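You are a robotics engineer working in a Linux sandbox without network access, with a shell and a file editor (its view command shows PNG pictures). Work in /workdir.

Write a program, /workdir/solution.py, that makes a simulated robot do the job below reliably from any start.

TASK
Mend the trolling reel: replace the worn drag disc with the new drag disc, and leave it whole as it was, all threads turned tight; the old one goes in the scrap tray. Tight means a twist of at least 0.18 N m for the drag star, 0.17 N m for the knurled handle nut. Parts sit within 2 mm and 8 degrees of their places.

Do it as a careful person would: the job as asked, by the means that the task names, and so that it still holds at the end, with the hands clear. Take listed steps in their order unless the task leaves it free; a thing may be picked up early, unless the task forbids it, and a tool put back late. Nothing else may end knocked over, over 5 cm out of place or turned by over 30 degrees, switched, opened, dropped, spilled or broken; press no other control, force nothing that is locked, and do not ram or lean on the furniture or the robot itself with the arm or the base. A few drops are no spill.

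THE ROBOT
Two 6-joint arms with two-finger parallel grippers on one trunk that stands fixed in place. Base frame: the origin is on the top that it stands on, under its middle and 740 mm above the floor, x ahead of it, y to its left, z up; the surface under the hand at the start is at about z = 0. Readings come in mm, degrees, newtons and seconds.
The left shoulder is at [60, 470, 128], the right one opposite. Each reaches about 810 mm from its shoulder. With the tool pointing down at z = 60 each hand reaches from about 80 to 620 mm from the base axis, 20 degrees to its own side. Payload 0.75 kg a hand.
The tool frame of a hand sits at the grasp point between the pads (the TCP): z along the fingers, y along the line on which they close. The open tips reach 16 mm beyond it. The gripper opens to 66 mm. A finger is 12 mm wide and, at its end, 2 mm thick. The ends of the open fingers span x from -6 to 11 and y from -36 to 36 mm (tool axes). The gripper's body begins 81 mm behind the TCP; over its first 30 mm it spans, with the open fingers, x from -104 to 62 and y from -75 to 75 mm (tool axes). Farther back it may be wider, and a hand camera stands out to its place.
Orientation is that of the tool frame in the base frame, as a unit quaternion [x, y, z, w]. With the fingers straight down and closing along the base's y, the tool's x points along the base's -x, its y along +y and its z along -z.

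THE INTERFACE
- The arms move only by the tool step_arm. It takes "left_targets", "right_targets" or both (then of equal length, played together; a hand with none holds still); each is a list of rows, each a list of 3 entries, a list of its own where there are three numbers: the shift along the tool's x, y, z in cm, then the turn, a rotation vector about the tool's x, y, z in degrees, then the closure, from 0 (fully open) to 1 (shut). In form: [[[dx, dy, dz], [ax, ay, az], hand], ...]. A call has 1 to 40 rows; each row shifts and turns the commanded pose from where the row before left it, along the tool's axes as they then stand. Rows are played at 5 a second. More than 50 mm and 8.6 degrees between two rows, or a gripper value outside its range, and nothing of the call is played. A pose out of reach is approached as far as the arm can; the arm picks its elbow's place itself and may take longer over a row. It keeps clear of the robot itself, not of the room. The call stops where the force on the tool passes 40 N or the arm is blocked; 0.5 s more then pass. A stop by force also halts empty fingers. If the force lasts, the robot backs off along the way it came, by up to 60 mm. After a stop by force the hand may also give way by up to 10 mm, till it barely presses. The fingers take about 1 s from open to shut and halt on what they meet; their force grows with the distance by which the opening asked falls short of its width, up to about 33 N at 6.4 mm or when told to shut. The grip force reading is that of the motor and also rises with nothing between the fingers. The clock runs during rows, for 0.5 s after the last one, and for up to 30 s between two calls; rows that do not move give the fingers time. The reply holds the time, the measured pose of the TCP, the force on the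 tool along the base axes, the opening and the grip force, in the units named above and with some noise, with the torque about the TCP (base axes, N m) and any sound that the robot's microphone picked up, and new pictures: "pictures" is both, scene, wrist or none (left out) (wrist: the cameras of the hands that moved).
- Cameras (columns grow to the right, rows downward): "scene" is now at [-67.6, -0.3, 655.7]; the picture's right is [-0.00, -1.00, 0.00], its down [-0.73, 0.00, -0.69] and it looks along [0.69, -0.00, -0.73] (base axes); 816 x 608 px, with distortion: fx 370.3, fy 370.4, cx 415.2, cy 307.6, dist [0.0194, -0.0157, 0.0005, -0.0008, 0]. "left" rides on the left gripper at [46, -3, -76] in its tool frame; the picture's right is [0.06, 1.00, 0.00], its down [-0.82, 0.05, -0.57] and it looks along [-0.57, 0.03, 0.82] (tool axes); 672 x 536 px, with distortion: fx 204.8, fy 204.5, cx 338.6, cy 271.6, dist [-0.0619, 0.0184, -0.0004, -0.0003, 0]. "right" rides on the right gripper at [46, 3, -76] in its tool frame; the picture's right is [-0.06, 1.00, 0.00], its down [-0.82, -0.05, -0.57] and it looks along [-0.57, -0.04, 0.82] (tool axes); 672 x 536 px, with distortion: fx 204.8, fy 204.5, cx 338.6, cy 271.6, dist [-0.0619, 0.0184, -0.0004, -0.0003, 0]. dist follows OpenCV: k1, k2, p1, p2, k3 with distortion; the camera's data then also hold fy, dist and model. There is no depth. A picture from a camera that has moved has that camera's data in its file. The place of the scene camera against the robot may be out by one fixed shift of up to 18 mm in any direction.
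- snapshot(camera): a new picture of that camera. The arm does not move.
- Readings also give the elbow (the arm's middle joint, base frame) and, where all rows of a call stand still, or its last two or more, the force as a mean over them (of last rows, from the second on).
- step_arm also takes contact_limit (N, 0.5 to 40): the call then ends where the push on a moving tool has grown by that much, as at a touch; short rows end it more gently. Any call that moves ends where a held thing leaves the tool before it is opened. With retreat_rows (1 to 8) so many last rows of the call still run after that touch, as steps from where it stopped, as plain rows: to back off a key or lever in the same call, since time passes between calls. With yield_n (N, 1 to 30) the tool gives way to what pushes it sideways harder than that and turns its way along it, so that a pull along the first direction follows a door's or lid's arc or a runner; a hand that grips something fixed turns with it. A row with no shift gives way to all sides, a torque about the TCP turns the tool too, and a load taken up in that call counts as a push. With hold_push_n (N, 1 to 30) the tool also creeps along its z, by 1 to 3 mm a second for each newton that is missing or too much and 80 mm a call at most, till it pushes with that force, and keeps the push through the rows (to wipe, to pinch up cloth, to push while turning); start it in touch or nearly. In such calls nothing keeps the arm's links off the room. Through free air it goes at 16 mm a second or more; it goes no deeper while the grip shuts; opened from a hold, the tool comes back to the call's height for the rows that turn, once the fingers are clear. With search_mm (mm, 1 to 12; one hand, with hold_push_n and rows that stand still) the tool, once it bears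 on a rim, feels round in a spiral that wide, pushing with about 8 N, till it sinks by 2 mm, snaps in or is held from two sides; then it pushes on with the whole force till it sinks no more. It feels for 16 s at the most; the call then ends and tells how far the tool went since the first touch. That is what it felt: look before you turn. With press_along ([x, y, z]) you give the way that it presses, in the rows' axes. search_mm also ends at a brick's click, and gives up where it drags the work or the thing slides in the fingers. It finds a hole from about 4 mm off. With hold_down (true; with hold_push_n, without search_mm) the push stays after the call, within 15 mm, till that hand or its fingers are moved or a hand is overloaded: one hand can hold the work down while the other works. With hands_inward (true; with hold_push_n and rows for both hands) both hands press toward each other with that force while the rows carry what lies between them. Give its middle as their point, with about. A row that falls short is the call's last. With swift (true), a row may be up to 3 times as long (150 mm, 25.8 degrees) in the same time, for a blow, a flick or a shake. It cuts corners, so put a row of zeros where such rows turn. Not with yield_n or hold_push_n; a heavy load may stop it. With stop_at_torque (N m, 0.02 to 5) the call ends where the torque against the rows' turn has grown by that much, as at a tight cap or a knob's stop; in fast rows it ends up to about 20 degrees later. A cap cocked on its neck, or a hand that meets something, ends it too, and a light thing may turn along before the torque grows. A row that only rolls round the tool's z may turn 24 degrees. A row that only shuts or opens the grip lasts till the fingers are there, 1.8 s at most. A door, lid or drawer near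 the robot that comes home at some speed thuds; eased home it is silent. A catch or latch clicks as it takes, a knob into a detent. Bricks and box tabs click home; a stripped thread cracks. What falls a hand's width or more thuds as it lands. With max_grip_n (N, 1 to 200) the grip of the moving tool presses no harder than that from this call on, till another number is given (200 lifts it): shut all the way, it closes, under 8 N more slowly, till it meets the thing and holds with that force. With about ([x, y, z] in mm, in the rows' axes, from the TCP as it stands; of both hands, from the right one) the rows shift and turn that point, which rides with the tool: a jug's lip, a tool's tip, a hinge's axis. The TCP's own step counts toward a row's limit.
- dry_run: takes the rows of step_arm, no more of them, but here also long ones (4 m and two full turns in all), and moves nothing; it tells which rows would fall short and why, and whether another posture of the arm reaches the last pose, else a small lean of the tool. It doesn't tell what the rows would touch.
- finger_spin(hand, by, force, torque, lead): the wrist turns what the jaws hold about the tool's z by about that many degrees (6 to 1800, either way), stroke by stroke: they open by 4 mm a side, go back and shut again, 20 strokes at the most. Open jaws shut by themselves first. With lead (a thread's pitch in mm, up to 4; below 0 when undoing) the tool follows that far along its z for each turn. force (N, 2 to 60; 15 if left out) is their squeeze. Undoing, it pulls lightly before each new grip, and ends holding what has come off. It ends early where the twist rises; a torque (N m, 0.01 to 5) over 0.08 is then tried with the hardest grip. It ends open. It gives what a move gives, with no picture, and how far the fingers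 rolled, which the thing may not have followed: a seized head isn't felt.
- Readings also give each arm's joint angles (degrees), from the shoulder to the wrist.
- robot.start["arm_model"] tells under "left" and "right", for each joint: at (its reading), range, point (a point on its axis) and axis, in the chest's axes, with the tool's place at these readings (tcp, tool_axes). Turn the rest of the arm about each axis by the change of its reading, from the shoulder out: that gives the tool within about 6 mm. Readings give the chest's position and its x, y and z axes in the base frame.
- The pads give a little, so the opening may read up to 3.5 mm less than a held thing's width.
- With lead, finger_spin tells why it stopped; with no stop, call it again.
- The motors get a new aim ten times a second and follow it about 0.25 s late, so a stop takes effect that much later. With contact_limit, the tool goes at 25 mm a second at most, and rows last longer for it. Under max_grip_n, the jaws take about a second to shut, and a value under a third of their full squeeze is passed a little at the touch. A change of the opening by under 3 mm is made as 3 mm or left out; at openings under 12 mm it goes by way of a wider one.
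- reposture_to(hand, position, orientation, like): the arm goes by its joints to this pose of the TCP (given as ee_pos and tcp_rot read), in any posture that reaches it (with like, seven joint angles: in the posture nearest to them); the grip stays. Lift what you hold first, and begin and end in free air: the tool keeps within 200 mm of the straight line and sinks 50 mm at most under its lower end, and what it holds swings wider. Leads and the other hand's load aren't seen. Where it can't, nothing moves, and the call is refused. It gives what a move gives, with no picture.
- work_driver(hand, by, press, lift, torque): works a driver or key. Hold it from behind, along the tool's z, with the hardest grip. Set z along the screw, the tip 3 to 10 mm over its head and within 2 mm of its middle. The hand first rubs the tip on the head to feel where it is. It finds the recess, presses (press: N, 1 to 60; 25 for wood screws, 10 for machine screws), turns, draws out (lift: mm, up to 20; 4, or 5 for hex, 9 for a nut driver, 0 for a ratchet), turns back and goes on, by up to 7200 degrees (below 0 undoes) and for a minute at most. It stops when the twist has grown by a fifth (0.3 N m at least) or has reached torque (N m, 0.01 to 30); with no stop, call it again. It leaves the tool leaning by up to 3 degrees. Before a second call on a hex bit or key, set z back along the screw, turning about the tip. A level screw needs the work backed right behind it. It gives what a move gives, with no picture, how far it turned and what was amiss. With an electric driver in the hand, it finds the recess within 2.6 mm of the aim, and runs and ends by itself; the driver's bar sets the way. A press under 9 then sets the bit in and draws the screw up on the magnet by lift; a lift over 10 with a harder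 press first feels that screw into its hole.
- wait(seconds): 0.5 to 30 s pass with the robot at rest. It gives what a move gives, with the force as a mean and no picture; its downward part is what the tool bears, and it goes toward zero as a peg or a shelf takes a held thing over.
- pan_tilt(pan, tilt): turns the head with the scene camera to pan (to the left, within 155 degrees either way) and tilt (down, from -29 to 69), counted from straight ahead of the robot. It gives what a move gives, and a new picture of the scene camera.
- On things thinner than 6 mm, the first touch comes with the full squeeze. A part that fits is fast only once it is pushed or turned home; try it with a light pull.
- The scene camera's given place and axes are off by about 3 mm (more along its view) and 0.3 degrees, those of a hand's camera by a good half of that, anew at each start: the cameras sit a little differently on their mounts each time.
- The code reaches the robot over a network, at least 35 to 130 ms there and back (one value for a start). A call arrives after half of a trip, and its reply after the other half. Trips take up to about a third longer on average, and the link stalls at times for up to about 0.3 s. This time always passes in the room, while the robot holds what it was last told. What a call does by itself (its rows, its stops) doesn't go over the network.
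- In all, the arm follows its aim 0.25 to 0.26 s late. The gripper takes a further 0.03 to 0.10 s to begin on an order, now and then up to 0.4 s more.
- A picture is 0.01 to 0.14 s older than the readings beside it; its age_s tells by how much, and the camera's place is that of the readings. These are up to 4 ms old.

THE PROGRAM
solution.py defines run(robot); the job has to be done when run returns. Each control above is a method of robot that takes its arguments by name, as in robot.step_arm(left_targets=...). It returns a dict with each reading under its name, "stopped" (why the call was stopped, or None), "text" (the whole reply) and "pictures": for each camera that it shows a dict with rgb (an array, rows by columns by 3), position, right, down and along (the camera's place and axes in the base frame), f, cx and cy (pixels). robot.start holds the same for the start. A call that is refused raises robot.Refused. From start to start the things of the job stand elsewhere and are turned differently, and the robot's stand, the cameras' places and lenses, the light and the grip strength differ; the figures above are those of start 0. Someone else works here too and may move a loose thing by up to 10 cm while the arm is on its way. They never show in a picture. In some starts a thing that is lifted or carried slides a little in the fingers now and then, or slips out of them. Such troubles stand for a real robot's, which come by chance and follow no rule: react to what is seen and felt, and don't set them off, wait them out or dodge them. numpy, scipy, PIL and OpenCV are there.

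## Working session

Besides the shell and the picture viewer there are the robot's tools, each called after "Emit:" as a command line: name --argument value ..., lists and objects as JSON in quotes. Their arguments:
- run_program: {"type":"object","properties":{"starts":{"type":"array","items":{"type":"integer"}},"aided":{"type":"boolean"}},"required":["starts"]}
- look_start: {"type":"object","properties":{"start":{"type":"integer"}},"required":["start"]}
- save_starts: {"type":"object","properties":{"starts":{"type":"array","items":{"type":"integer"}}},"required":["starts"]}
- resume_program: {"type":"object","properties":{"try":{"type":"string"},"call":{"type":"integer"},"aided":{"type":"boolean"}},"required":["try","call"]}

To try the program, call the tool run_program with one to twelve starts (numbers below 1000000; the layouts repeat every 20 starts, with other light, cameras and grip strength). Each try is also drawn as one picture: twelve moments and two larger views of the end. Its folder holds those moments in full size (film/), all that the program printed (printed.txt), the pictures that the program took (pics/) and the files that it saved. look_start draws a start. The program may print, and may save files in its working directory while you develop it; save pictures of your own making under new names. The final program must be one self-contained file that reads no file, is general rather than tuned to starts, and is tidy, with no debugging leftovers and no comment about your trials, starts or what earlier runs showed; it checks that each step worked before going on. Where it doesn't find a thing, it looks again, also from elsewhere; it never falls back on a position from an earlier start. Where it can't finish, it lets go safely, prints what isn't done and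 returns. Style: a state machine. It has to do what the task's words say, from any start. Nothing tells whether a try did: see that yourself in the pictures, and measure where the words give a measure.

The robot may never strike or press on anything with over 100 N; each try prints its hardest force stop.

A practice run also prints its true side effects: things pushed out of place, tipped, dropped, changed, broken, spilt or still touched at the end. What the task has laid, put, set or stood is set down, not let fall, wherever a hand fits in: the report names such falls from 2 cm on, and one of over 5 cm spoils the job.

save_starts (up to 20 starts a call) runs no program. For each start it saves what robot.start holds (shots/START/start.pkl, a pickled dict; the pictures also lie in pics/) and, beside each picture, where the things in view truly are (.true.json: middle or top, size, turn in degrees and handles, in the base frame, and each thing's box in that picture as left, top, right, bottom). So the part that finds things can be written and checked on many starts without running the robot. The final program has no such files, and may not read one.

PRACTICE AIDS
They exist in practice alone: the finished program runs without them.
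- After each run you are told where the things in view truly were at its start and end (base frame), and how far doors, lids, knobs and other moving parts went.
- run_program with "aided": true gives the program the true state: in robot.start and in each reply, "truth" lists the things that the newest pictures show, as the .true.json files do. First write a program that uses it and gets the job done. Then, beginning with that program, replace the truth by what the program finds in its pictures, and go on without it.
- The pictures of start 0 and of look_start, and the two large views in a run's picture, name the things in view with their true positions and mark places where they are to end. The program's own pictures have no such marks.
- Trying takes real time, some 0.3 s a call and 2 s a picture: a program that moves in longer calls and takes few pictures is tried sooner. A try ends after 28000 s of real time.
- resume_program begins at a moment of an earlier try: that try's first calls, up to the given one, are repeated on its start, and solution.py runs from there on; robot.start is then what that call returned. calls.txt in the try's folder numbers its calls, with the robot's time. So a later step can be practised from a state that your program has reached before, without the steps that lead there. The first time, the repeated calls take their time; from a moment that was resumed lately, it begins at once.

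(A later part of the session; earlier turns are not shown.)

```bash
cd /workdir && sed -n 1,300p src/g_job.py
```

```text
# ---------------------------------------------------------------- the job

WHOLE = [NEW] + ABOVE_THE_DISC
HEAD_POSES = [(0, 60), (0, 45), (30, 55), (-30, 55)]
MOST_ROUNDS = 20
SURE, LIKELY = 1.3, 0.95


class Job(Worker):
    """The state machine: each state is a method that returns the name of the next."""

    def __init__(self, robot):
        super().__init__(robot)
        self.part = self.last_seen = self.last_axes = self.loose = self.handed = self.reason = None
        self.rounds = dict.fromkeys([None, WORN] + WHOLE, 0)
        self.hand_yaws, self.leads, self.attempts = {}, [], 0
        self.inspected = False

    def run(self, state="survey"):
        while state:
            try:
                state = getattr(self, state)()
            except (Trouble, self.robot.Refused) as trouble:
                self.reason = str(trouble)
                self.rounds[self.part] += 1
                state = "give_up" if state == "survey" or self.rounds[self.part] > MOST_ROUNDS else "recover"

    def survey(self):
        reel, places, leaflet = Reel.find(View(self.robot.start["pictures"]["scene"])), {}, None
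        for pose in HEAD_POSES:
            reel = reel or Reel.find(self.overlook(*pose))
        if reel is None:
            raise Trouble("the reel is not to be seen")
        self.bench = Bench(reel, [arm.chain.points[0] for arm in self.arms])
        self.main, self.helper = self.arms if reel.foot[1] > 0 else self.arms[::-1]
        self.arm = self.helper
        self.rest()
        for pose in HEAD_POSES:
            view = self.overlook(*pose)
            self.bench.leaflet = self.bench.leaflet or find_leaflet(view)
            for part, level, least in ((NEW, STAND.height, 1.25), (TRAY, 0.0, 1.0)):
                merit, p, rot = best_of(part.sight(view, np.array([300.0, 0.0, level]), 420))
                if merit > least:
                    self.bench.lay(part, np.r_[p[:2], level], rot)
            if NEW in self.bench.lying and TRAY in self.bench.lying:
                return "decide"
            self.arm = self.main
            self.rest()
        raise Trouble("the new disc or the scrap tray is not to be seen")

    def decide(self):
        fitted = self.bench.fitted
        if fitted != WHOLE[:len(fitted)]:
            self.part = fitted[-1]
            return "take_off"
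        if not self.bench.in_tray(WORN):
            self.part = WORN
            return "fetch"
        if fitted != WHOLE:
            self.part = WHOLE[len(fitted)]
            return "fetch"
        return "finish" if self.inspected else "inspect"

    def route(self):
        """Where the part in the hand goes next."""
        fitted = self.bench.fitted
        if self.part is WORN:
            return "scrap" if self.scrapper() is self.arm else "hand_over"
        if self.arm is not self.main:
            return "hand_over"
        due = self.bench.in_tray(WORN) and fitted + [self.part] == WHOLE[:len(fitted) + 1]
        return "put_on" if due and self.holds_square() else "park"

    def scrapper(self):
        tray = self.bench.lying[TRAY][0] + 40 * UP
        return self.main if self.main.stretch(tray) < max(EASY_REACH, self.helper.stretch(tray)) else self.helper

    # ------------------------------------------------------------ taking apart

    def take_off(self):
        part, bench = self.part, self.bench
        p, rot = self.loose or bench.seat(part)
        self.last_seen, self.last_axes = p, rot
        self.use(self.main)
        arm = self.arm
        yaw = arm.bearing(p) + wrap(heading(rot) - arm.bearing(p), part.period) if part.period else 0.0
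        arm.set_opening(part.opening(rot))
        self.travel(tips_at(p, yaw) * FLAT + CRUISE * UP, yaw)
        view = self.look()
        if part.period:
            merit, _, seen = best_of(part.sight(view, p, 3, 0, ON_SHAFT))
            veer = wrap(heading(seen) - heading(rot), part.period) if merit > 1 else 0.0
            rot, yaw = about_z(veer) @ rot, yaw + veer
            if part is CRANK and not self.loose:
                bench.crank_yaw = heading(rot)
        if part.turns:
            self.undo(p, rot)
        else:
            arm.aim = attitude(yaw)
            self.reach_down(part.grip_point(p, rot, yaw))
            if not self.close_on(part, p, rot):
                raise Trouble("the fingers do not close on the %s" % part.name)
        bench.fitted.pop()
        self.loose = None
        self.leads.clear()
        self.lift_off()
        return "route"

    def lift_off(self):
        if not self.arm.move(self.hand_for(self.bench.reel.axis(SHAFT_TOP + 16)), free=False):
            raise Trouble("the %s sticks on the shaft" % self.part.name)

    def undo(self, p, rot):
        """Turn the threaded part until a light pull lifts it."""
        arm, part = self.arm, self.part
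        low, high = arm.yaw_range(p)
        yaw = low + (heading(rot) - low) % part.period if part.period else low
        goal = part.grip_point(p, rot, yaw)
        arm.move(goal * FLAT + CRUISE * UP, yaw)
        self.reach_down(goal)
        if not self.close_on(part, p, rot):
            raise Trouble("the fingers do not close on the %s" % part.name)
        if self.loose and self.comes_away():
            return
        for _ in range(int(part.turns * 2) + 4):
            before = arm.yaw()
            arm.roll(high - before, (high - before) / 360)
            if self.comes_away():
                return
            sweep = arm.yaw() - before
            p = np.r_[p[:2], min(p[2] + sweep / 360, part.seat + part.turns)]
            rot = self.grip_anew(p, about_z(sweep) @ rot, 0)
        raise Trouble("the %s does not come off its thread" % part.name)

    def grip_anew(self, p, rot, end):
        """Wind the open hand back to that end of its range and grip the threaded part again; gives the part's turn."""
        arm, part = self.arm, self.part
        limit, inward = arm.yaw_range(p)[end], 1 - 2 * end

        def fitting(rot):
            return limit + inward * (inward * (heading(rot) - limit) % part.period if part.period else 0.0)

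        self.last_seen = p
        self.let_go()
        rise = part.height + 5 if part.period else 6.0
        arm.lift(rise)
        arm.roll(fitting(rot) - arm.yaw())
        if part.period:
            merit, _, seen = best_of(part.sight(self.look(), p, 3, 0, ON_SHAFT))
            rot = about_z(heading(seen)) if merit > 0.8 else rot
            arm.move(part.grip_point(p, rot, fitting(rot)) + rise * UP, fitting(rot))
        arm.move(part.grip_point(p, rot, arm.aim), speed=40)
        arm.settle(part.grip_point(p, rot, arm.aim), 0.5, 3, 0.9)
        if not self.close_on(part, p, rot):
            raise Trouble("the fingers do not close on the %s" % part.name)
        return rot

    # ------------------------------------------------------------ setting down

    def park(self):
        arm, foot = self.arm, self.bench.reel.foot
        side, distance = np.sign(arm.chain.points[0, 1]), 150 + 25 * max(0, len(self.bench.fitted) - 1)

        def cost(p):
            return (abs(length(p - foot) - distance) / 3 + max(0, 320 - arm.radius(p)) + max(0, arm.radius(p) - 470)
                    + max(0, p[0] - 330) / 2 + max(0, 130 - side * (p[1] - foot[1])))

        spots = block(range(150, 441, 12), range(-540, 541, 12), (0,))
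        spots = [p for p in spots if 220 < arm.radius(p) < 560 and abs(arm.bearing(p)) < WAIST - 6]
        return self.set_aside([(cost(p), p) for p in spots if length((p - self.last_seen) * FLAT) > 25], arm)

    def hand_over(self):
        self.handed = self.part
        spots = [(max(arm.stretch(p + 30 * UP) for arm in self.arms), p)
                 for p in block(range(170, 431, 10), range(-160, 161, 10), (0,))]
        return self.set_aside([(1000 * max(0, far - 0.9), p) for far, p in spots if far < 1.06], self.other(self.arm))

    def set_aside(self, spots, receiver):
        """Set the part down on the best of the spots that is seen to be bare; where none looks so, touch has to tell."""
        arm, part = self.arm, self.part
        for tries in range(8):
            spot, turns = self.best_place(spots, receiver)
            if spot is None:
                break
            self.travel(self.hand_for(spot + 55 * UP, turns), turns)
            view = self.look()
            self.inspect_load(view)
            view.hide(part.body(*arm.held()))
            outline = part.body(0, about_z(heading(arm.held()[1]))) * FLAT
            room = np.vstack([spot + outline * (k + 10 / part.reach) for k in np.linspace(0, 1, 8)])
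            if view.is_bare(room) or tries > 3 and self.rounds[part] > 2:
                return self.set_down(spot)
            spots = [(cost, p) for cost, p in spots if length(p - spot) > 30]
        raise Trouble("there is no free place for the %s" % part.name)

    def set_down(self, spot):
        arm, part = self.arm, self.part
        goal = self.release_point(spot, arm.aim)
        arm.move(goal + 8 * UP, speed=100)
        if goal[2] > self.hand_for(spot)[2]:
            arm.move(goal, speed=20, free=False, contact_limit=16)
        elif self.bear_down(goal) > 9 + self.rounds[part]:
            arm.lift(30)
            raise Trouble("something is in the way under the %s" % part.name)
        arm.lift(0.3, free=False)
        p, rot = arm.held()
        self.last_seen, self.last_axes = np.r_[part.middle(p, rot)[:2], spot[2]], rot
        self.hand_yaws[part] = arm.aim[0]
        self.let_go()
        arm.lift(part.height + 20, speed=100)
        found = tilt(rot) < 20 and part.locate(self.look(), self.last_seen, about_z(heading(rot)), 15)
        if not found or self.attempts:
            return "search"
        self.bench.lay(part, np.r_[found[0][:2], spot[2]], about_z(heading(found[1])))
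        return "decide"

    def find_tray(self, view):
        merit, p, rot = best_of(TRAY.sight(view, self.bench.lying[TRAY][0], 130))
        if merit > 1.0:
            self.bench.lay(TRAY, p * FLAT, about_z(heading(rot)))
        return merit > 1.0

    def scrap(self):
        arm, bench = self.arm, self.bench
        for _ in range(4):
            middle = bench.lying[TRAY][0]
            self.hover(middle + [25, 0, 125], 0.0)
            view = self.look()
            self.inspect_load(view)
            view.hide(WORN.body(*arm.held()))
            if not self.find_tray(view):
                self.hover(middle + [0, 180 * np.sign(arm.chain.points[0, 1]), 125], 0.0)
                if not any(self.find_tray(self.overlook(*pose)) for pose in HEAD_POSES):
                    raise Trouble("the scrap tray is not to be seen")
            elif length(bench.lying[TRAY][0] - middle) < 25:
                break
            if self.scrapper() is not arm:
                return "hand_over"
        spot = bench.lying[TRAY][0] + TRAY_FLOOR * UP
        turns = self.release_stance(spot, np.inf, TRAY_FLOOR)[1]
        if turns is None:
            raise Trouble("the hand has no room over the scrap tray")
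        self.travel(self.hand_for(spot + 35 * UP, turns), turns)
        state = self.set_down(spot)
        if state == "decide":
            arm.lift(50, speed=100)
            self.find_tray(self.look())
        return state

    # ------------------------------------------------------------ picking up

    def fetch(self):
        part, bench = self.part, self.bench
        p, rot = bench.lying[part]
        self.last_seen, self.last_axes = part.middle(p, rot), rot
        if part is CRANK and tilt(rot) > 20:
            rot = min(rot, rot @ about_z(180), key=lambda end: min(self.stance(arm, part, p, end)[0] for arm in self.arms))
            bench.lay(part, p, rot)
        preferred = self.hand_yaws.get(part, 0.0) + 50 * wrap(self.rounds[part], 3)
        arm = self.scrapper() if part is WORN else self.main
        cost, turns = self.stance(arm, part, p, rot, preferred)
        instead = self.stance(self.other(arm), part, p, rot, preferred, cost - 150)[1]
        if instead is not None and (turns is None or part is not self.handed):
            arm, turns = self.other(arm), instead
        if turns is None:
            raise Trouble("no hand gets at the %s" % part.name)
        self.use(arm)
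        arm.set_opening(part.opening(rot))
        self.hover(part.grip_point(p, rot, turns[0]) * FLAT + (self.last_seen[2] + 78) * UP, turns[0])
        self.look_again()
        for attempt in range(3):
            p, rot = bench.lying[part]
            turns = self.stance(arm, part, p, rot, turns[0])[1]
            if turns is None:
                raise Trouble("the %s hand does not get at the %s" % (arm.side, part.name))
            goal = part.grip_point(p, rot, turns)
            goal[2] = tips_at(part.body(p, rot)[:, 2].max() + 6, turns)[2]
            if attempt and length(turns - arm.aim) < 12:
                arm.move(arm.within_reach(goal, turns), turns)
            else:
                self.travel(goal, turns)
            if self.look_again() < 4:
                return "pick_up"
        raise Trouble("the %s does not keep its place" % part.name)

    def look_again(self):
        """Bring the lying part's pose up to date; gives how far any of it has moved."""
        part = self.part
        p, rot = self.bench.lying[part]
        level = min(abs(tilt(rot) - rest) for rest in part.grips) < 1
        found = part.locate(self.look(), p, rot, 20, LEVEL if level else ASKEW)
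        if found is None and self.leads:
            return 0.0
        if found is None:
            raise Trouble("the %s is not where it was" % part.name)
        if level:
            found = np.r_[found[0][:2], p[2]], about_z(angles(found[1] @ rot.T)[2]) @ rot
        self.bench.lay(part, *found)
        return length(found[0] - p)
```

```bash
cd /workdir && sed -n 301,600p src/g_job.py; cat src/z_debug.py; cat an.sh sl.sh r.sh; cat src/x15.py
```

```text
    def pick_up(self):
        arm, part = self.arm, self.part
        p, rot = self.bench.lying[part]
        yaws = part.grip_yaws(rot, arm.aim[0])
        turns = np.r_[yaws[abs(yaws - arm.aim[0]).argmin()], arm.aim[1:]]
        goal, upright = part.grip_point(p, rot, turns), tilt(rot) < 1
        if arm.move(goal + 4 * UP, turns, speed=40, contact_limit=25):
            arm.settle(goal + 4 * UP, 0.5, 3, 1.5)
        elif self.bear_down(goal) > 6:
            raise Trouble("something is in the fingers' way")
        if upright and p[2] < 1:
            tips = goal[2] - tips_at(0, turns)[2] - 5 * abs(hand_axes(turns)[2, 0])
            if not self.feel_height(goal - (tips - part.flange) * UP):
                raise Trouble("the fingers do not get down beside the %s" % part.name)
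        elif self.leads and p[2] != STAND.height:
            goal[2] += max(-4.0, self.bear_down(goal) + 0.7)
        arm.move(goal, speed=20, free=False)
        arm.settle(goal, 1.2, 2, 1.2)
        if not self.close_on(part, p, rot, 2.5 if upright else FULL_OPENING):
            raise Trouble("the fingers do not close on the %s" % part.name)
        del self.bench.lying[part]
        if not arm.lift(35, speed=70, free=False):
            self.let_go()
            raise Trouble("the %s is caught" % part.name)
        self.inspect_load(self.look())
        self.rounds[part] += not self.holds_square()
        self.leads.clear()
        return "route"

    # ------------------------------------------------------------ putting together

    def put_on(self):
        arm, part, bench = self.arm, self.part, self.bench
        axis = bench.reel.axis
        yaw = arm.yaw_range(axis(0))[1] if part.turns else 0.0
        if part is CRANK:
            veer = wrap(bench.crank_yaw - heading(DOWN @ arm.hold[1]) - arm.bearing(axis(0)))
            yaw = arm.bearing(axis(0)) + (veer if abs(veer) < 155 else wrap(veer, 180))
        self.travel(self.hand_for(axis(SHAFT_TOP + 20), yaw), yaw)
        self.inspect_load(self.look())
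        if not self.holds_square():
            self.rounds[part] += 1
            return "park"
        if part is CRANK:
            arm.aim = attitude(yaw + wrap(bench.crank_yaw - heading(DOWN @ arm.hold[1]) - yaw, 180))
        self.attempts += 1
        nudge = about_z(135 * self.attempts)[:, 0] * 1.2 * (self.attempts > 2)
        goal = self.hand_for(axis(SHAFT_TOP + 4) + nudge)
        arm.move(goal, speed=50)
        arm.settle(goal)
        arm.sounds.clear()
        if self.bear_down(self.hand_for(axis(part.seat + part.turns) + nudge)) > 4.5:
            raise Trouble("the %s does not go down the shaft" % part.name)
        self.last_seen = axis(part.seat + part.turns)
        if part.turns:
            return "screw"
        arm.lift(0.3, free=False)
        self.let_go()
        return "press_home" if part is COVER else "withdraw"

    def press_home(self):
        """Push the cover onto its catch with both fingertips."""
        arm = self.arm
        top = tips_at(self.bench.reel.axis(COVER.seat + COVER.height), arm.aim)
        arm.move(top + 8 * UP)
        arm.set_opening(34)
        arm.settle(top + 5 * UP)
        for depth in range(3, 22, 2):
            if any("snap" in sound for sound in arm.sounds) or arm.force[2] > 33:
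                break
            arm.move(top - depth * UP, speed=20, free=False, still=2)
        arm.move(top + 3 * UP, speed=40, free=False)
        if not any("snap" in sound for sound in arm.sounds):
            raise Trouble("the gear cover does not snap home")
        return "withdraw"

    def screw(self):
        arm, part, reel = self.arm, self.part, self.bench.reel
        low = arm.yaw_range(reel.foot)[0]
        rot, turned = about_z(heading(arm.held()[1])), 0.0
        for stroke in range(int(part.turns * 2) + 6):
            before = arm.yaw()
            brisk = max(0.0, min(before - low, 360 * (part.turns - 0.5) - turned))
            free = brisk < 10 or arm.roll(-brisk, -brisk / 360, stop_at_torque=0.12)
            if free and arm.yaw() - low > 10:
                free = arm.roll(low - arm.yaw(), (low - arm.yaw()) / 360, 8.0, stop_at_torque=0.12)
            tight = not free and self.tighten(low - 10)
            turned += before - arm.yaw()
            if tight and turned < 360 * (part.turns - 1):
                raise Trouble("the %s jams on its thread" % part.name)
            if tight:
                self.let_go()
                return "withdraw"
            if stroke == 0 and self.comes_away():
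                raise Trouble("the %s does not take its thread" % part.name)
            p = reel.axis(part.seat + max(0.0, part.turns - turned / 360))
            rot = self.grip_anew(p, about_z(arm.yaw() - before) @ rot, 1)
        raise Trouble("the %s does not get tight" % part.name)

    def tighten(self, last_yaw):
        """Turn on in small steps until the twist, less the wrist's own friction, is well above what is asked."""
        arm, twists = self.arm, []
        while arm.yaw() > last_yaw and len(twists) < 25:
            arm.roll(-2.5, still=2)
            twists.append(-arm.twist - np.mean(arm.idle_twists))
            if len(twists) > 1 and min(twists[-2:]) > 1.6 * self.part.tight:
                return True
        return False

    def withdraw(self):
        arm = self.arm
        arm.lift(20)
        self.look()
        arm.move(arm.position() * FLAT + CRUISE * UP, speed=100)
        self.bench.fitted.append(self.part)
        self.attempts = 0
        return "decide"

    # ------------------------------------------------------------ when a step has not worked

    def recover(self):
        """Keep the part if it is still held and free to move; otherwise clear the hand and look for it."""
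        arm, axis = self.arm, self.bench.reel.axis
        if arm.load:
            (p, self.last_axes), grip = arm.held(), arm.grip
            on_shaft = length((p - axis(0)) * FLAT) < 25 and p[2] < SHAFT_TOP + 10
            self.last_seen = axis(p[2]) if on_shaft else p
            if arm.still_holds():
                if not on_shaft:
                    return "route"
                if self.part not in self.bench.fitted and arm.grip > grip - 3 and self.comes_away():
                    self.lift_off()
                    return "park" if self.attempts % 3 == 2 else "route"
                self.let_go()
        return "search"

    def search(self):
        """Find the part anew, on the shaft or lying somewhere; the next grip has to prove that it is there."""
        part, bench = self.part, self.bench
        self.rounds[part] += 1
        if self.rounds[part] > MOST_ROUNDS:
            return "give_up"
        self.use(self.arm if self.arm.calibrated else self.main)
        bench.lying.pop(part, None)
        bench.fitted = [other for other in bench.fitted if other is not part]
        self.margin = WARY_MARGIN
        self.loose = self.search_shaft()
        found = self.loose or self.search_bench()
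        if found is None:
            self.rounds[part] += 9
            self.leads.clear()
            raise Trouble("the %s is not to be found" % part.name)
        self.margin = MARGIN
        p, rot = found
        if part is CRANK and rot[:, 0] @ self.last_axes[:, 0] < 0:
            rot = rot @ about_z(180)
        self.leads.append((p, rot))
        if self.loose:
            self.loose = p, rot
            bench.fitted.append(part)
            return "take_off"
        bench.lay(part, p, rot)
        if part is WORN and bench.in_tray(WORN):
            return "decide"
        return "decide" if tilt(rot) < 1 and length(p - self.last_seen) < 15 else "fetch"

    def search_shaft(self):
        """The part's pose on the shaft, if it is seen there or was last there, and grips have not disproved it."""
        part, axis = self.part, self.bench.reel.axis
        off_axis = length((self.last_seen - axis(0)) * FLAT)
        tries = sum(length((p - axis(0)) * FLAT) < 1e-6 for p, _ in self.leads)
        if off_axis > 60 or self.last_seen[2] < 80 or tries > 2:
            return None
        self.use(self.main)
        view = self.peer(axis(0), CRUISE, 40 - 45 * tries)
        heights = np.arange(part.seat, SHAFT_TOP + 1, 2.0) if view else []
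        merit, p, rot = best_of([found for z in heights for found in part.sight(view, axis(z), 1, 0, ON_SHAFT)])
        rested = np.clip(self.last_seen[2], part.seat, part.seat + part.turns)
        if merit > 1.15:
            return axis(p[2] if tries == 1 else rested), about_z(heading(rot))
        return (axis(rested), self.bench.seat(part)[1]) if off_axis < 12 and not tries else None

    def search_bench(self):
        """The part's pose by the first sure sighting, or else by the best one; near its last place first."""
        spots = [self.last_seen * FLAT + [87 * i, 100 * (j + i % 2 / 2), 0] for i in range(-6, 7) for j in range(-11, 12)]
        spots = sorted((p for p in spots if 60 < p[0] < 560 and abs(p[1]) < 600), key=lambda p: length(p - self.last_seen))
        examined, best = [], best_of([])
        for near in (True, False):
            for spot, view in self.sweep([p for p in spots if (length((p - self.last_seen) * FLAT) < 220) == near]):
                for merit, p, rot in sorted(self.likenesses(view, spot, 70), key=lambda entry: -entry[0])[:4]:
                    middle = self.part.middle(p, rot)
                    if merit > LIKELY and all(length(middle - other) > 15 for other in examined):
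                        examined.append(middle)
                        best = best_of([best, self.examine(middle)])
                        if best[0] > SURE:
                            return best[1:]
            if best[0] > LIKELY:
                return best[1:]
        return None

    def sweep(self, spots):
        """Pictures of the spots, by the working arm as far as it gets and then by the other."""
        for arm in (self.arm, self.other(self.arm)):
            left_out = []
            for spot in spots:
                view = None
                if length(arm.within_reach(spot + 110 * UP) - spot - 110 * UP) < 60:
                    self.use(arm)
                    view = self.peer(spot, 105)
                if view:
                    yield spot, view
                else:
                    left_out.append(spot)
            spots = left_out

    def likenesses(self, view, spot, radius, spread=LEVEL, tilts=None):
        """Merit and pose of what looks like the part, in any way that it could lie near the spot."""
        part, bench = self.part, self.bench

        def disproved(p, rot):
            return sum(length(part.middle(p, rot) - part.middle(*lead)) < 10 and abs(tilt(rot) - tilt(lead[1])) < 45
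                       for lead in self.leads) > 1

        return [(merit + part.odds.get(rest, 0.0), p, rot)
                for level in bench.levels(spot, radius + part.reach / 2, part) for rest in tilts or part.grips
                for merit, p, rot in part.sight(view, spot * FLAT + level * UP, radius, rest, spread)
                if bench.bears(part, p, rot) and not disproved(p, rot)]

    def examine(self, middle):
        """Look closely, from other sides, at what seems to be the part; gives the best merit and pose."""
        part, bench, found = self.part, self.bench, []
        for veer in (35, -40):
            view = self.peer(middle, middle[2] + 60, veer)
            if view is None:
                continue
            found += [(merit, *bench.settled(part, p, rot)) for merit, p, rot in self.likenesses(view, middle, 20)]
            if bench.clearance(middle[None] * FLAT) < part.reach + 10:
                found += [(merit - 0.1, p, rot) for merit, p, rot in self.likenesses(view, middle, 20, ASKEW)]
                if best_of(found)[0] < SURE:
                    leaning = [22, 45, 67] + [135, 158] * (180 in part.grips)
                    found += [(merit - 0.12, p, rot) for merit, p, rot in self.likenesses(view, middle, 20, ASKEW, leaning)]
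            if part is WORN:
                self.find_tray(view)
        return best_of(found)

    # ------------------------------------------------------------ the end

    def inspect(self):
        """See that the worn disc still lies in the tray."""
        self.part, self.inspected = WORN, True
        self.rest()
        view = self.overlook(*HEAD_POSES[0])
        seen = self.find_tray(view)
        self.last_seen = self.bench.lying[TRAY][0] + TRAY_FLOOR * UP
        merit, p, rot = best_of(WORN.sight(view, self.last_seen, 35))
        if not seen or merit < 1.0:
            return "search"
        self.bench.lay(WORN, p, rot)
        return "decide"

    def finish(self):
        self.rest()
        print("The new drag disc is fitted, the threads are tight and the worn disc lies in the scrap tray.")

    def give_up(self):
        """Set down what is held, take the hand clear and tell what is left undone."""
        arm, bench = self.arm, self.bench
        for step in (self.recover, self.park, self.put_down_here, self.rest) if bench else ():
            try:
                if arm.load or step == self.rest:
                    step()
            except (Trouble, self.robot.Refused):
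                continue
        fitted = bench.fitted[:len(bench.fitted) - bool(self.loose)] if bench else [WORN]
        undone = ["the %s is not refitted" % part.name for part in WHOLE if part not in fitted]
        undone += ["the worn disc is not in the scrap tray"] * (not bench or not bench.in_tray(WORN))
        print("Stopped, because %s. Not done: %s." % (self.reason, "; ".join(undone) or "the last check"))

    def put_down_here(self):
        try:
            self.bear_down(self.hand_for(self.arm.held()[0] * FLAT))
        finally:
            self.let_go()


def run(robot):
    Job(robot).run()


# ================= debug hooks
import pickle, time, traceback, os
np.set_printoptions(precision=1, suppress=True, linewidth=220)
LOG = open('log.txt', 'w'); SHOTS = []; TRUTH = {}; CFG = dict(resume=None, state=None, stop=None)
NAMES = {'handle nut': 'knurled handle nut', 'crank': 'crank handle', 'spring stack': 'drag spring stack', 'worn disc': 'worn drag disc', 'new disc': 'new drag disc', 'stand': 'white stand'}
PARTS = {p.name: p for p in list(globals().values()) if isinstance(p, Part)}
def log(*a): print(*a, file=LOG, flush=True)
class Proxy:
    def __init__(s, robot): s.r = robot; s.n = 0; s.start = robot.start; s.Refused = robot.Refused; s.t = 0
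    def __getattr__(s, k):
        f = getattr(s.r, k)
        def g(*a, **kw):
            s.n += 1
            r = f(*a, **kw); s.t = r.get('time', s.t)
            odd = [l for l in r['text'].split('\n') if not l.startswith(('right_', 'left_', 'chest', 'head', 'time', 'left joints', 'right joints')) and k != 'snapshot' and 'changed by as much' not in l and not l.startswith('stops so far')]
            if odd: log('    TEXT', s.n, odd)
            if 'pictures' in r and r['pictures']:
                for t in r.get('truth') or []:
                    if 'centre' in t:
                        o = TRUTH.get(t['name']); TRUTH[t['name']] = t
                        if o and np.abs(np.subtract(o['centre'], t['centre'])).max() > 3 and not (JOB.part and NAMES.get(JOB.part.name, JOB.part.name) == t['name']): log('    MOVED', t['name'], o['centre'], t['centre'])
            return r
        return g
def truth(part):
    t = TRUTH.get(NAMES.get(part.name, part.name))
    return '' if t is None else 'true [%g %g %g] yaw %g tilt %g' % (*(np.array(t['centre'][:2]) + SHIFT), t['foot_top_z'][0], t['yaw'], t['tilt'])
SHIFT = np.zeros(2)
def st(a):
    p, R = a.pose()
    return 'p %s lean %s yaw %.1f w %.1f f %s tw %.2f%s' % (p, a.attitude()[1:], a.yaw(), a.width, a.force, a.twist, ' STOP' if a.reply['stopped'] else '')
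def hook(cls, name, after):
    f = getattr(cls, name)
    def g(self, *a, **k):
        r = f(self, *a, **k); after(self, r, *a, **k); return r
    setattr(cls, name, g)
def shot(job, v, *a, **k):
    a = job.arm
    SHOTS.append(dict(tag='%d %s %s' % (job.robot.n, STATE, job.part.name.split()[0] if job.part else ''), rgb=v.rgb, position=v.p, right=v.rot[:, 0], down=v.rot[:, 1], along=v.rot[:, 2], f=v.matrix[0, 0], fy=v.matrix[1, 1], cx=v.matrix[0, 2], cy=v.matrix[1, 2], dist=v.dist, hand=a.pose(), width=a.width, q=a.q, mount=a.calibration.mounted(), truth=dict(TRUTH), side=a.side, bench=flat(job.bench, set()), reel=(job.bench.reel.foot, job.bench.reel.yaw), load=a.load and a.load.name, hold=a.hold, part=job.part and job.part.name))
hook(Worker, 'look', shot)
def fitlog(reel, r, view, p, rough=False):
    if r is not None:
        dR = r[1] @ view.rot.T; e = r[0] + dR @ (p - view.p) - p
        log('    reel #%d at' % len(SHOTS), p - reel.foot, 'innov', e, angles(dR), 'sd %.1f' % np.sqrt(np.trace(r[2][:3, :3])))
hook(Reel, 'fit', fitlog)
SCORES = []
hook(Part, 'candidates', lambda s, r, *a, **k: SCORES.__setitem__(slice(None), ['%.2f' % c[0] for c in r[:4]] + ['|']))
hook(Part, 'fit', lambda s, r, *a, **k: SCORES.append('%.2f' % r[2].mean()))
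hook(Part, 'locate', lambda s, r, view, middle, rot, radius, *a, **k: log('    locate #%d' % (len(SHOTS) - 1), s.name, 'r', radius, *(('at', r[0], 'off', r[0] - middle, 'rot', angles(r[1])) if r else ('NONE',)), *SCORES, truth(s)))
def pose_text(m, p, rot): return 'none' if p is None else '%.2f %s tilt %.0f yaw %.0f' % (m, p, tilt(rot), heading(rot))
hook(Job, 'likenesses', lambda s, r, view, spot, radius, spread=LEVEL, tilts=None: log('    likeliest #%d' % (len(SHOTS) - 1), spot, radius, 'leaning' if tilts else 'askew' * (spread is ASKEW), pose_text(*best_of(r)), truth(s.part)))
hook(Job, 'search_shaft', lambda s, r: log('    on shaft #%d' % (len(SHOTS) - 1), r and r[0], *SCORES, truth(s.part)))
hook(Job, 'search_bench', lambda s, r: log('  FOUND', r and pose_text(0, *r), truth(s.part)))
hook(Job, 'find_tray', lambda s, r, v: log('    tray', r, s.bench.lying[TRAY][0], truth(TRAY)))
hook(Worker, 'best_place', lambda s, r, *a: log('  place', *r))
hook(Worker, 'inspect_load', lambda s, r, *a: log('    hold', s.arm.hold[0], angles(DOWN @ s.arm.hold[1])))
hook(Worker, 'close_on', lambda s, r, part, p, rot, *a: log('  close', r, WIDTH, 'err', s.arm.pose()[0] - part.grip_point(p, rot, s.arm.aim), st(s.arm)))
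hook(Worker, 'bear_down', lambda s, r, p, *a, **k: log('  bear above %.1f' % r, 'err', s.arm.pose()[0] - p, st(s.arm)))
hook(Arm, 'set_opening', lambda s, r, w, **k: w == 0 and WIDTH.__setitem__(0, s.width)); WIDTH = [0]
hook(Worker, 'comes_away', lambda s, r: log('  pull', r, st(s.arm)))
hook(Arm, 'roll', lambda s, r, deg, *a, **k: s.load and log('  roll %.0f' % deg, st(s), 'idle %.2f' % np.mean(s.idle_twists or [0])))
hook(Arm, 'settle', lambda s, r, p, *a, **k: length(s.position() - p) > 2 and log('    UNSETTLED', s.position() - p, st(s)))
hook(Arm, 'step', lambda s, r, *a, **k: length(s.force) > 28 and STATE != 'press_home' and log('    FORCE', s.robot.n, st(s)))
def flat(o, seen):
    if isinstance(o, Proxy): return ('__robot',)
    if isinstance(o, Part): return ('__part', o.name)
    if type(o).__module__ == Arm.__module__ and not isinstance(o, type):
        if id(o) in seen: return ('__ref', id(o))
        seen.add(id(o)); return ('__obj', type(o).__name__, id(o), {k: flat(v, seen) for k, v in o.__dict__.items() if k != 'reply'})
    if isinstance(o, dict): return ('__dict', type(o).__name__, [(flat(k, seen), flat(v, seen)) for k, v in o.items()])
    if isinstance(o, (list, tuple)): return ('__seq', type(o).__name__, [flat(v, seen) for v in o])
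    return o
def unflat(o, robot, made):
    if not isinstance(o, tuple): return o
    u = lambda v: unflat(v, robot, made)
    if o[0] == '__robot': return robot
    if o[0] == '__part': return PARTS[o[1]]
    if o[0] == '__ref': return made[o[1]]
    if o[0] == '__obj':
        x = made[o[2]] = globals()[o[1]].__new__(globals()[o[1]]); x.__dict__.update({k: u(v) for k, v in o[3].items()}); return x
    if o[0] == '__dict':
        import collections
        return (collections.Counter if o[1] == 'Counter' else dict)({u(k): u(v) for k, v in o[2]})
    return dict(list=list, tuple=tuple)[o[1]](u(v) for v in o[2])
STATE = ''; JOB = None
class Halt(BaseException): pass
def state_hook(name):
    f = getattr(Job, name)
    def g(self):
        global STATE
        STATE = name
        if name not in ('decide', 'route'):
            log('== %s %s [%s] call %d t %.0f' % (name, self.part.name if self.part else '', self.arm.side if self.arm else '', self.robot.n, self.robot.t))
            os.makedirs('ck', exist_ok=True); pickle.dump((name, flat(self, set())), open('ck/%d.pkl' % self.robot.n, 'wb'))
            if self.bench and 'knurled handle nut' in START: SHIFT[:] = self.bench.reel.foot[:2] - START['knurled handle nut']['centre'][:2]
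            if CFG['stop'] and CFG['stop'](self, name): raise Halt
        try:
            if CFG.get('before'): CFG['before'](self, name)
            return f(self)
        except (Trouble, self.robot.Refused) as e:
            log('  RAISED', repr(e), st(self.arm) if self.arm else ''); raise
    setattr(Job, name, g)
def run(robot):
    global JOB, START
    for n in list(vars(Job)):
        if n in 'survey decide take_off route park hand_over scrap fetch pick_up put_on screw withdraw press_home finish search give_up recover inspect'.split(): state_hook(n)
    robot = Proxy(robot)
    START = {t['name']: t for t in robot.start.get('truth') or [] if 'centre' in t}; TRUTH.update(START)
    try:
        if CFG['resume']:
            path, n = CFG['resume']; state, o = pickle.load(open('/workdir/runs/%s/ck/%d.pkl' % (path, n), 'rb')); robot.n = n
            START = {t['name']: t for t in pickle.load(open('/workdir/shots/%d/start.pkl' % (int(path.split('start')[1]) % 20), 'rb')).get('truth') or [] if 'centre' in t}
            JOB = unflat(o, robot, {})
            for a in JOB.arms: a.read(robot.start)
            JOB.run(CFG['state'] or state)
        else:
            JOB = Job(robot); JOB.run()
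    except Halt: pass
    except Exception: log(traceback.format_exc()); print(traceback.format_exc()[-90:])
    finally:
        log('END call', robot.n, 't', robot.t); pickle.dump(SHOTS, open('shots.pkl', 'wb'))
Job.last_axes = np.eye(3)
#!/bin/bash
# anomalies of a batch
for d in /workdir/runs/$1_start*; do b=$(basename $d); echo "--- $b parks $(grep -c '^== park' $d/log.txt) $(grep END $d/log.txt)"; ./sl.sh $b ${2:-170} | grep -v '^  \.\.\|heard: pop\|== survey\|== inspect\|== finish\|^END' | head -${3:-14}; done
#!/bin/bash
# short log: states, drops, finds, troubles
grep -h '^== \|DROP\|FOUND\|RAISED\|on shaft\|TEXT\|UNSETTLED\|FORCE\|MOVED\|END\|Error' /workdir/runs/$1/log.txt | grep -v "heard: snap\|the torque" | awk '/^== (take_off|park|fetch|pick_up|put_on|withdraw|screw|press_home|hand_over|scrap|recover)/{s=s" "$2":"$3; next} {if(s!="")print "  .."s; s=""; print}' | cut -c1-${2:-170}
#!/bin/bash
# usage: r.sh run call [state] [stop-expression] [extra files]
cd /workdir
echo "CFG.update(resume=('$1', $2), state=${3:-None}, stop=lambda job, name: ${4:-False})" > src/y_cfg.py
./b.sh z_debug y_cfg "${@:5}"
# throw-away: let parts fall on their way without telling the program
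RNG = np.random.default_rng(int(time.time() * 1000) % 2 ** 31)
DROP = dict(chance=0.25, budget=None, load=None, done={}, only=None)
_follow = Arm.follow
def follow(self, path, *a, **k):
    if self.load is not DROP['load']:
        DROP['load'] = self.load
        ok = self.load and DROP['done'].get(self.load, 0) < 1 and (DROP['only'] is None or self.load.name in DROP['only'])
        DROP['budget'] = RNG.integers(1, 22) if ok and RNG.random() < DROP['chance'] else None
    if self.load and DROP['budget'] is not None and len(path) > 2 and STATE not in ('screw',):
        if DROP['budget'] <= len(path):
            _follow(self, path[:DROP['budget']], still=0); part = self.load
            log('  DROP', part.name, 'at', self.held()[0] - JOB.bench.reel.foot); DROP['done'][part] = 1; DROP['budget'] = None
            self.robot.step_arm(**{self.side + '_targets': [[[0, 0, 0], [0, 0, 0], max(0, 1 - (self.grip + 8) / 66)]] * 3})
            self.play([], still=5)
            return False
        DROP['budget'] -= len(path)
    return _follow(self, path, *a, **k)
Arm.follow = follow
```

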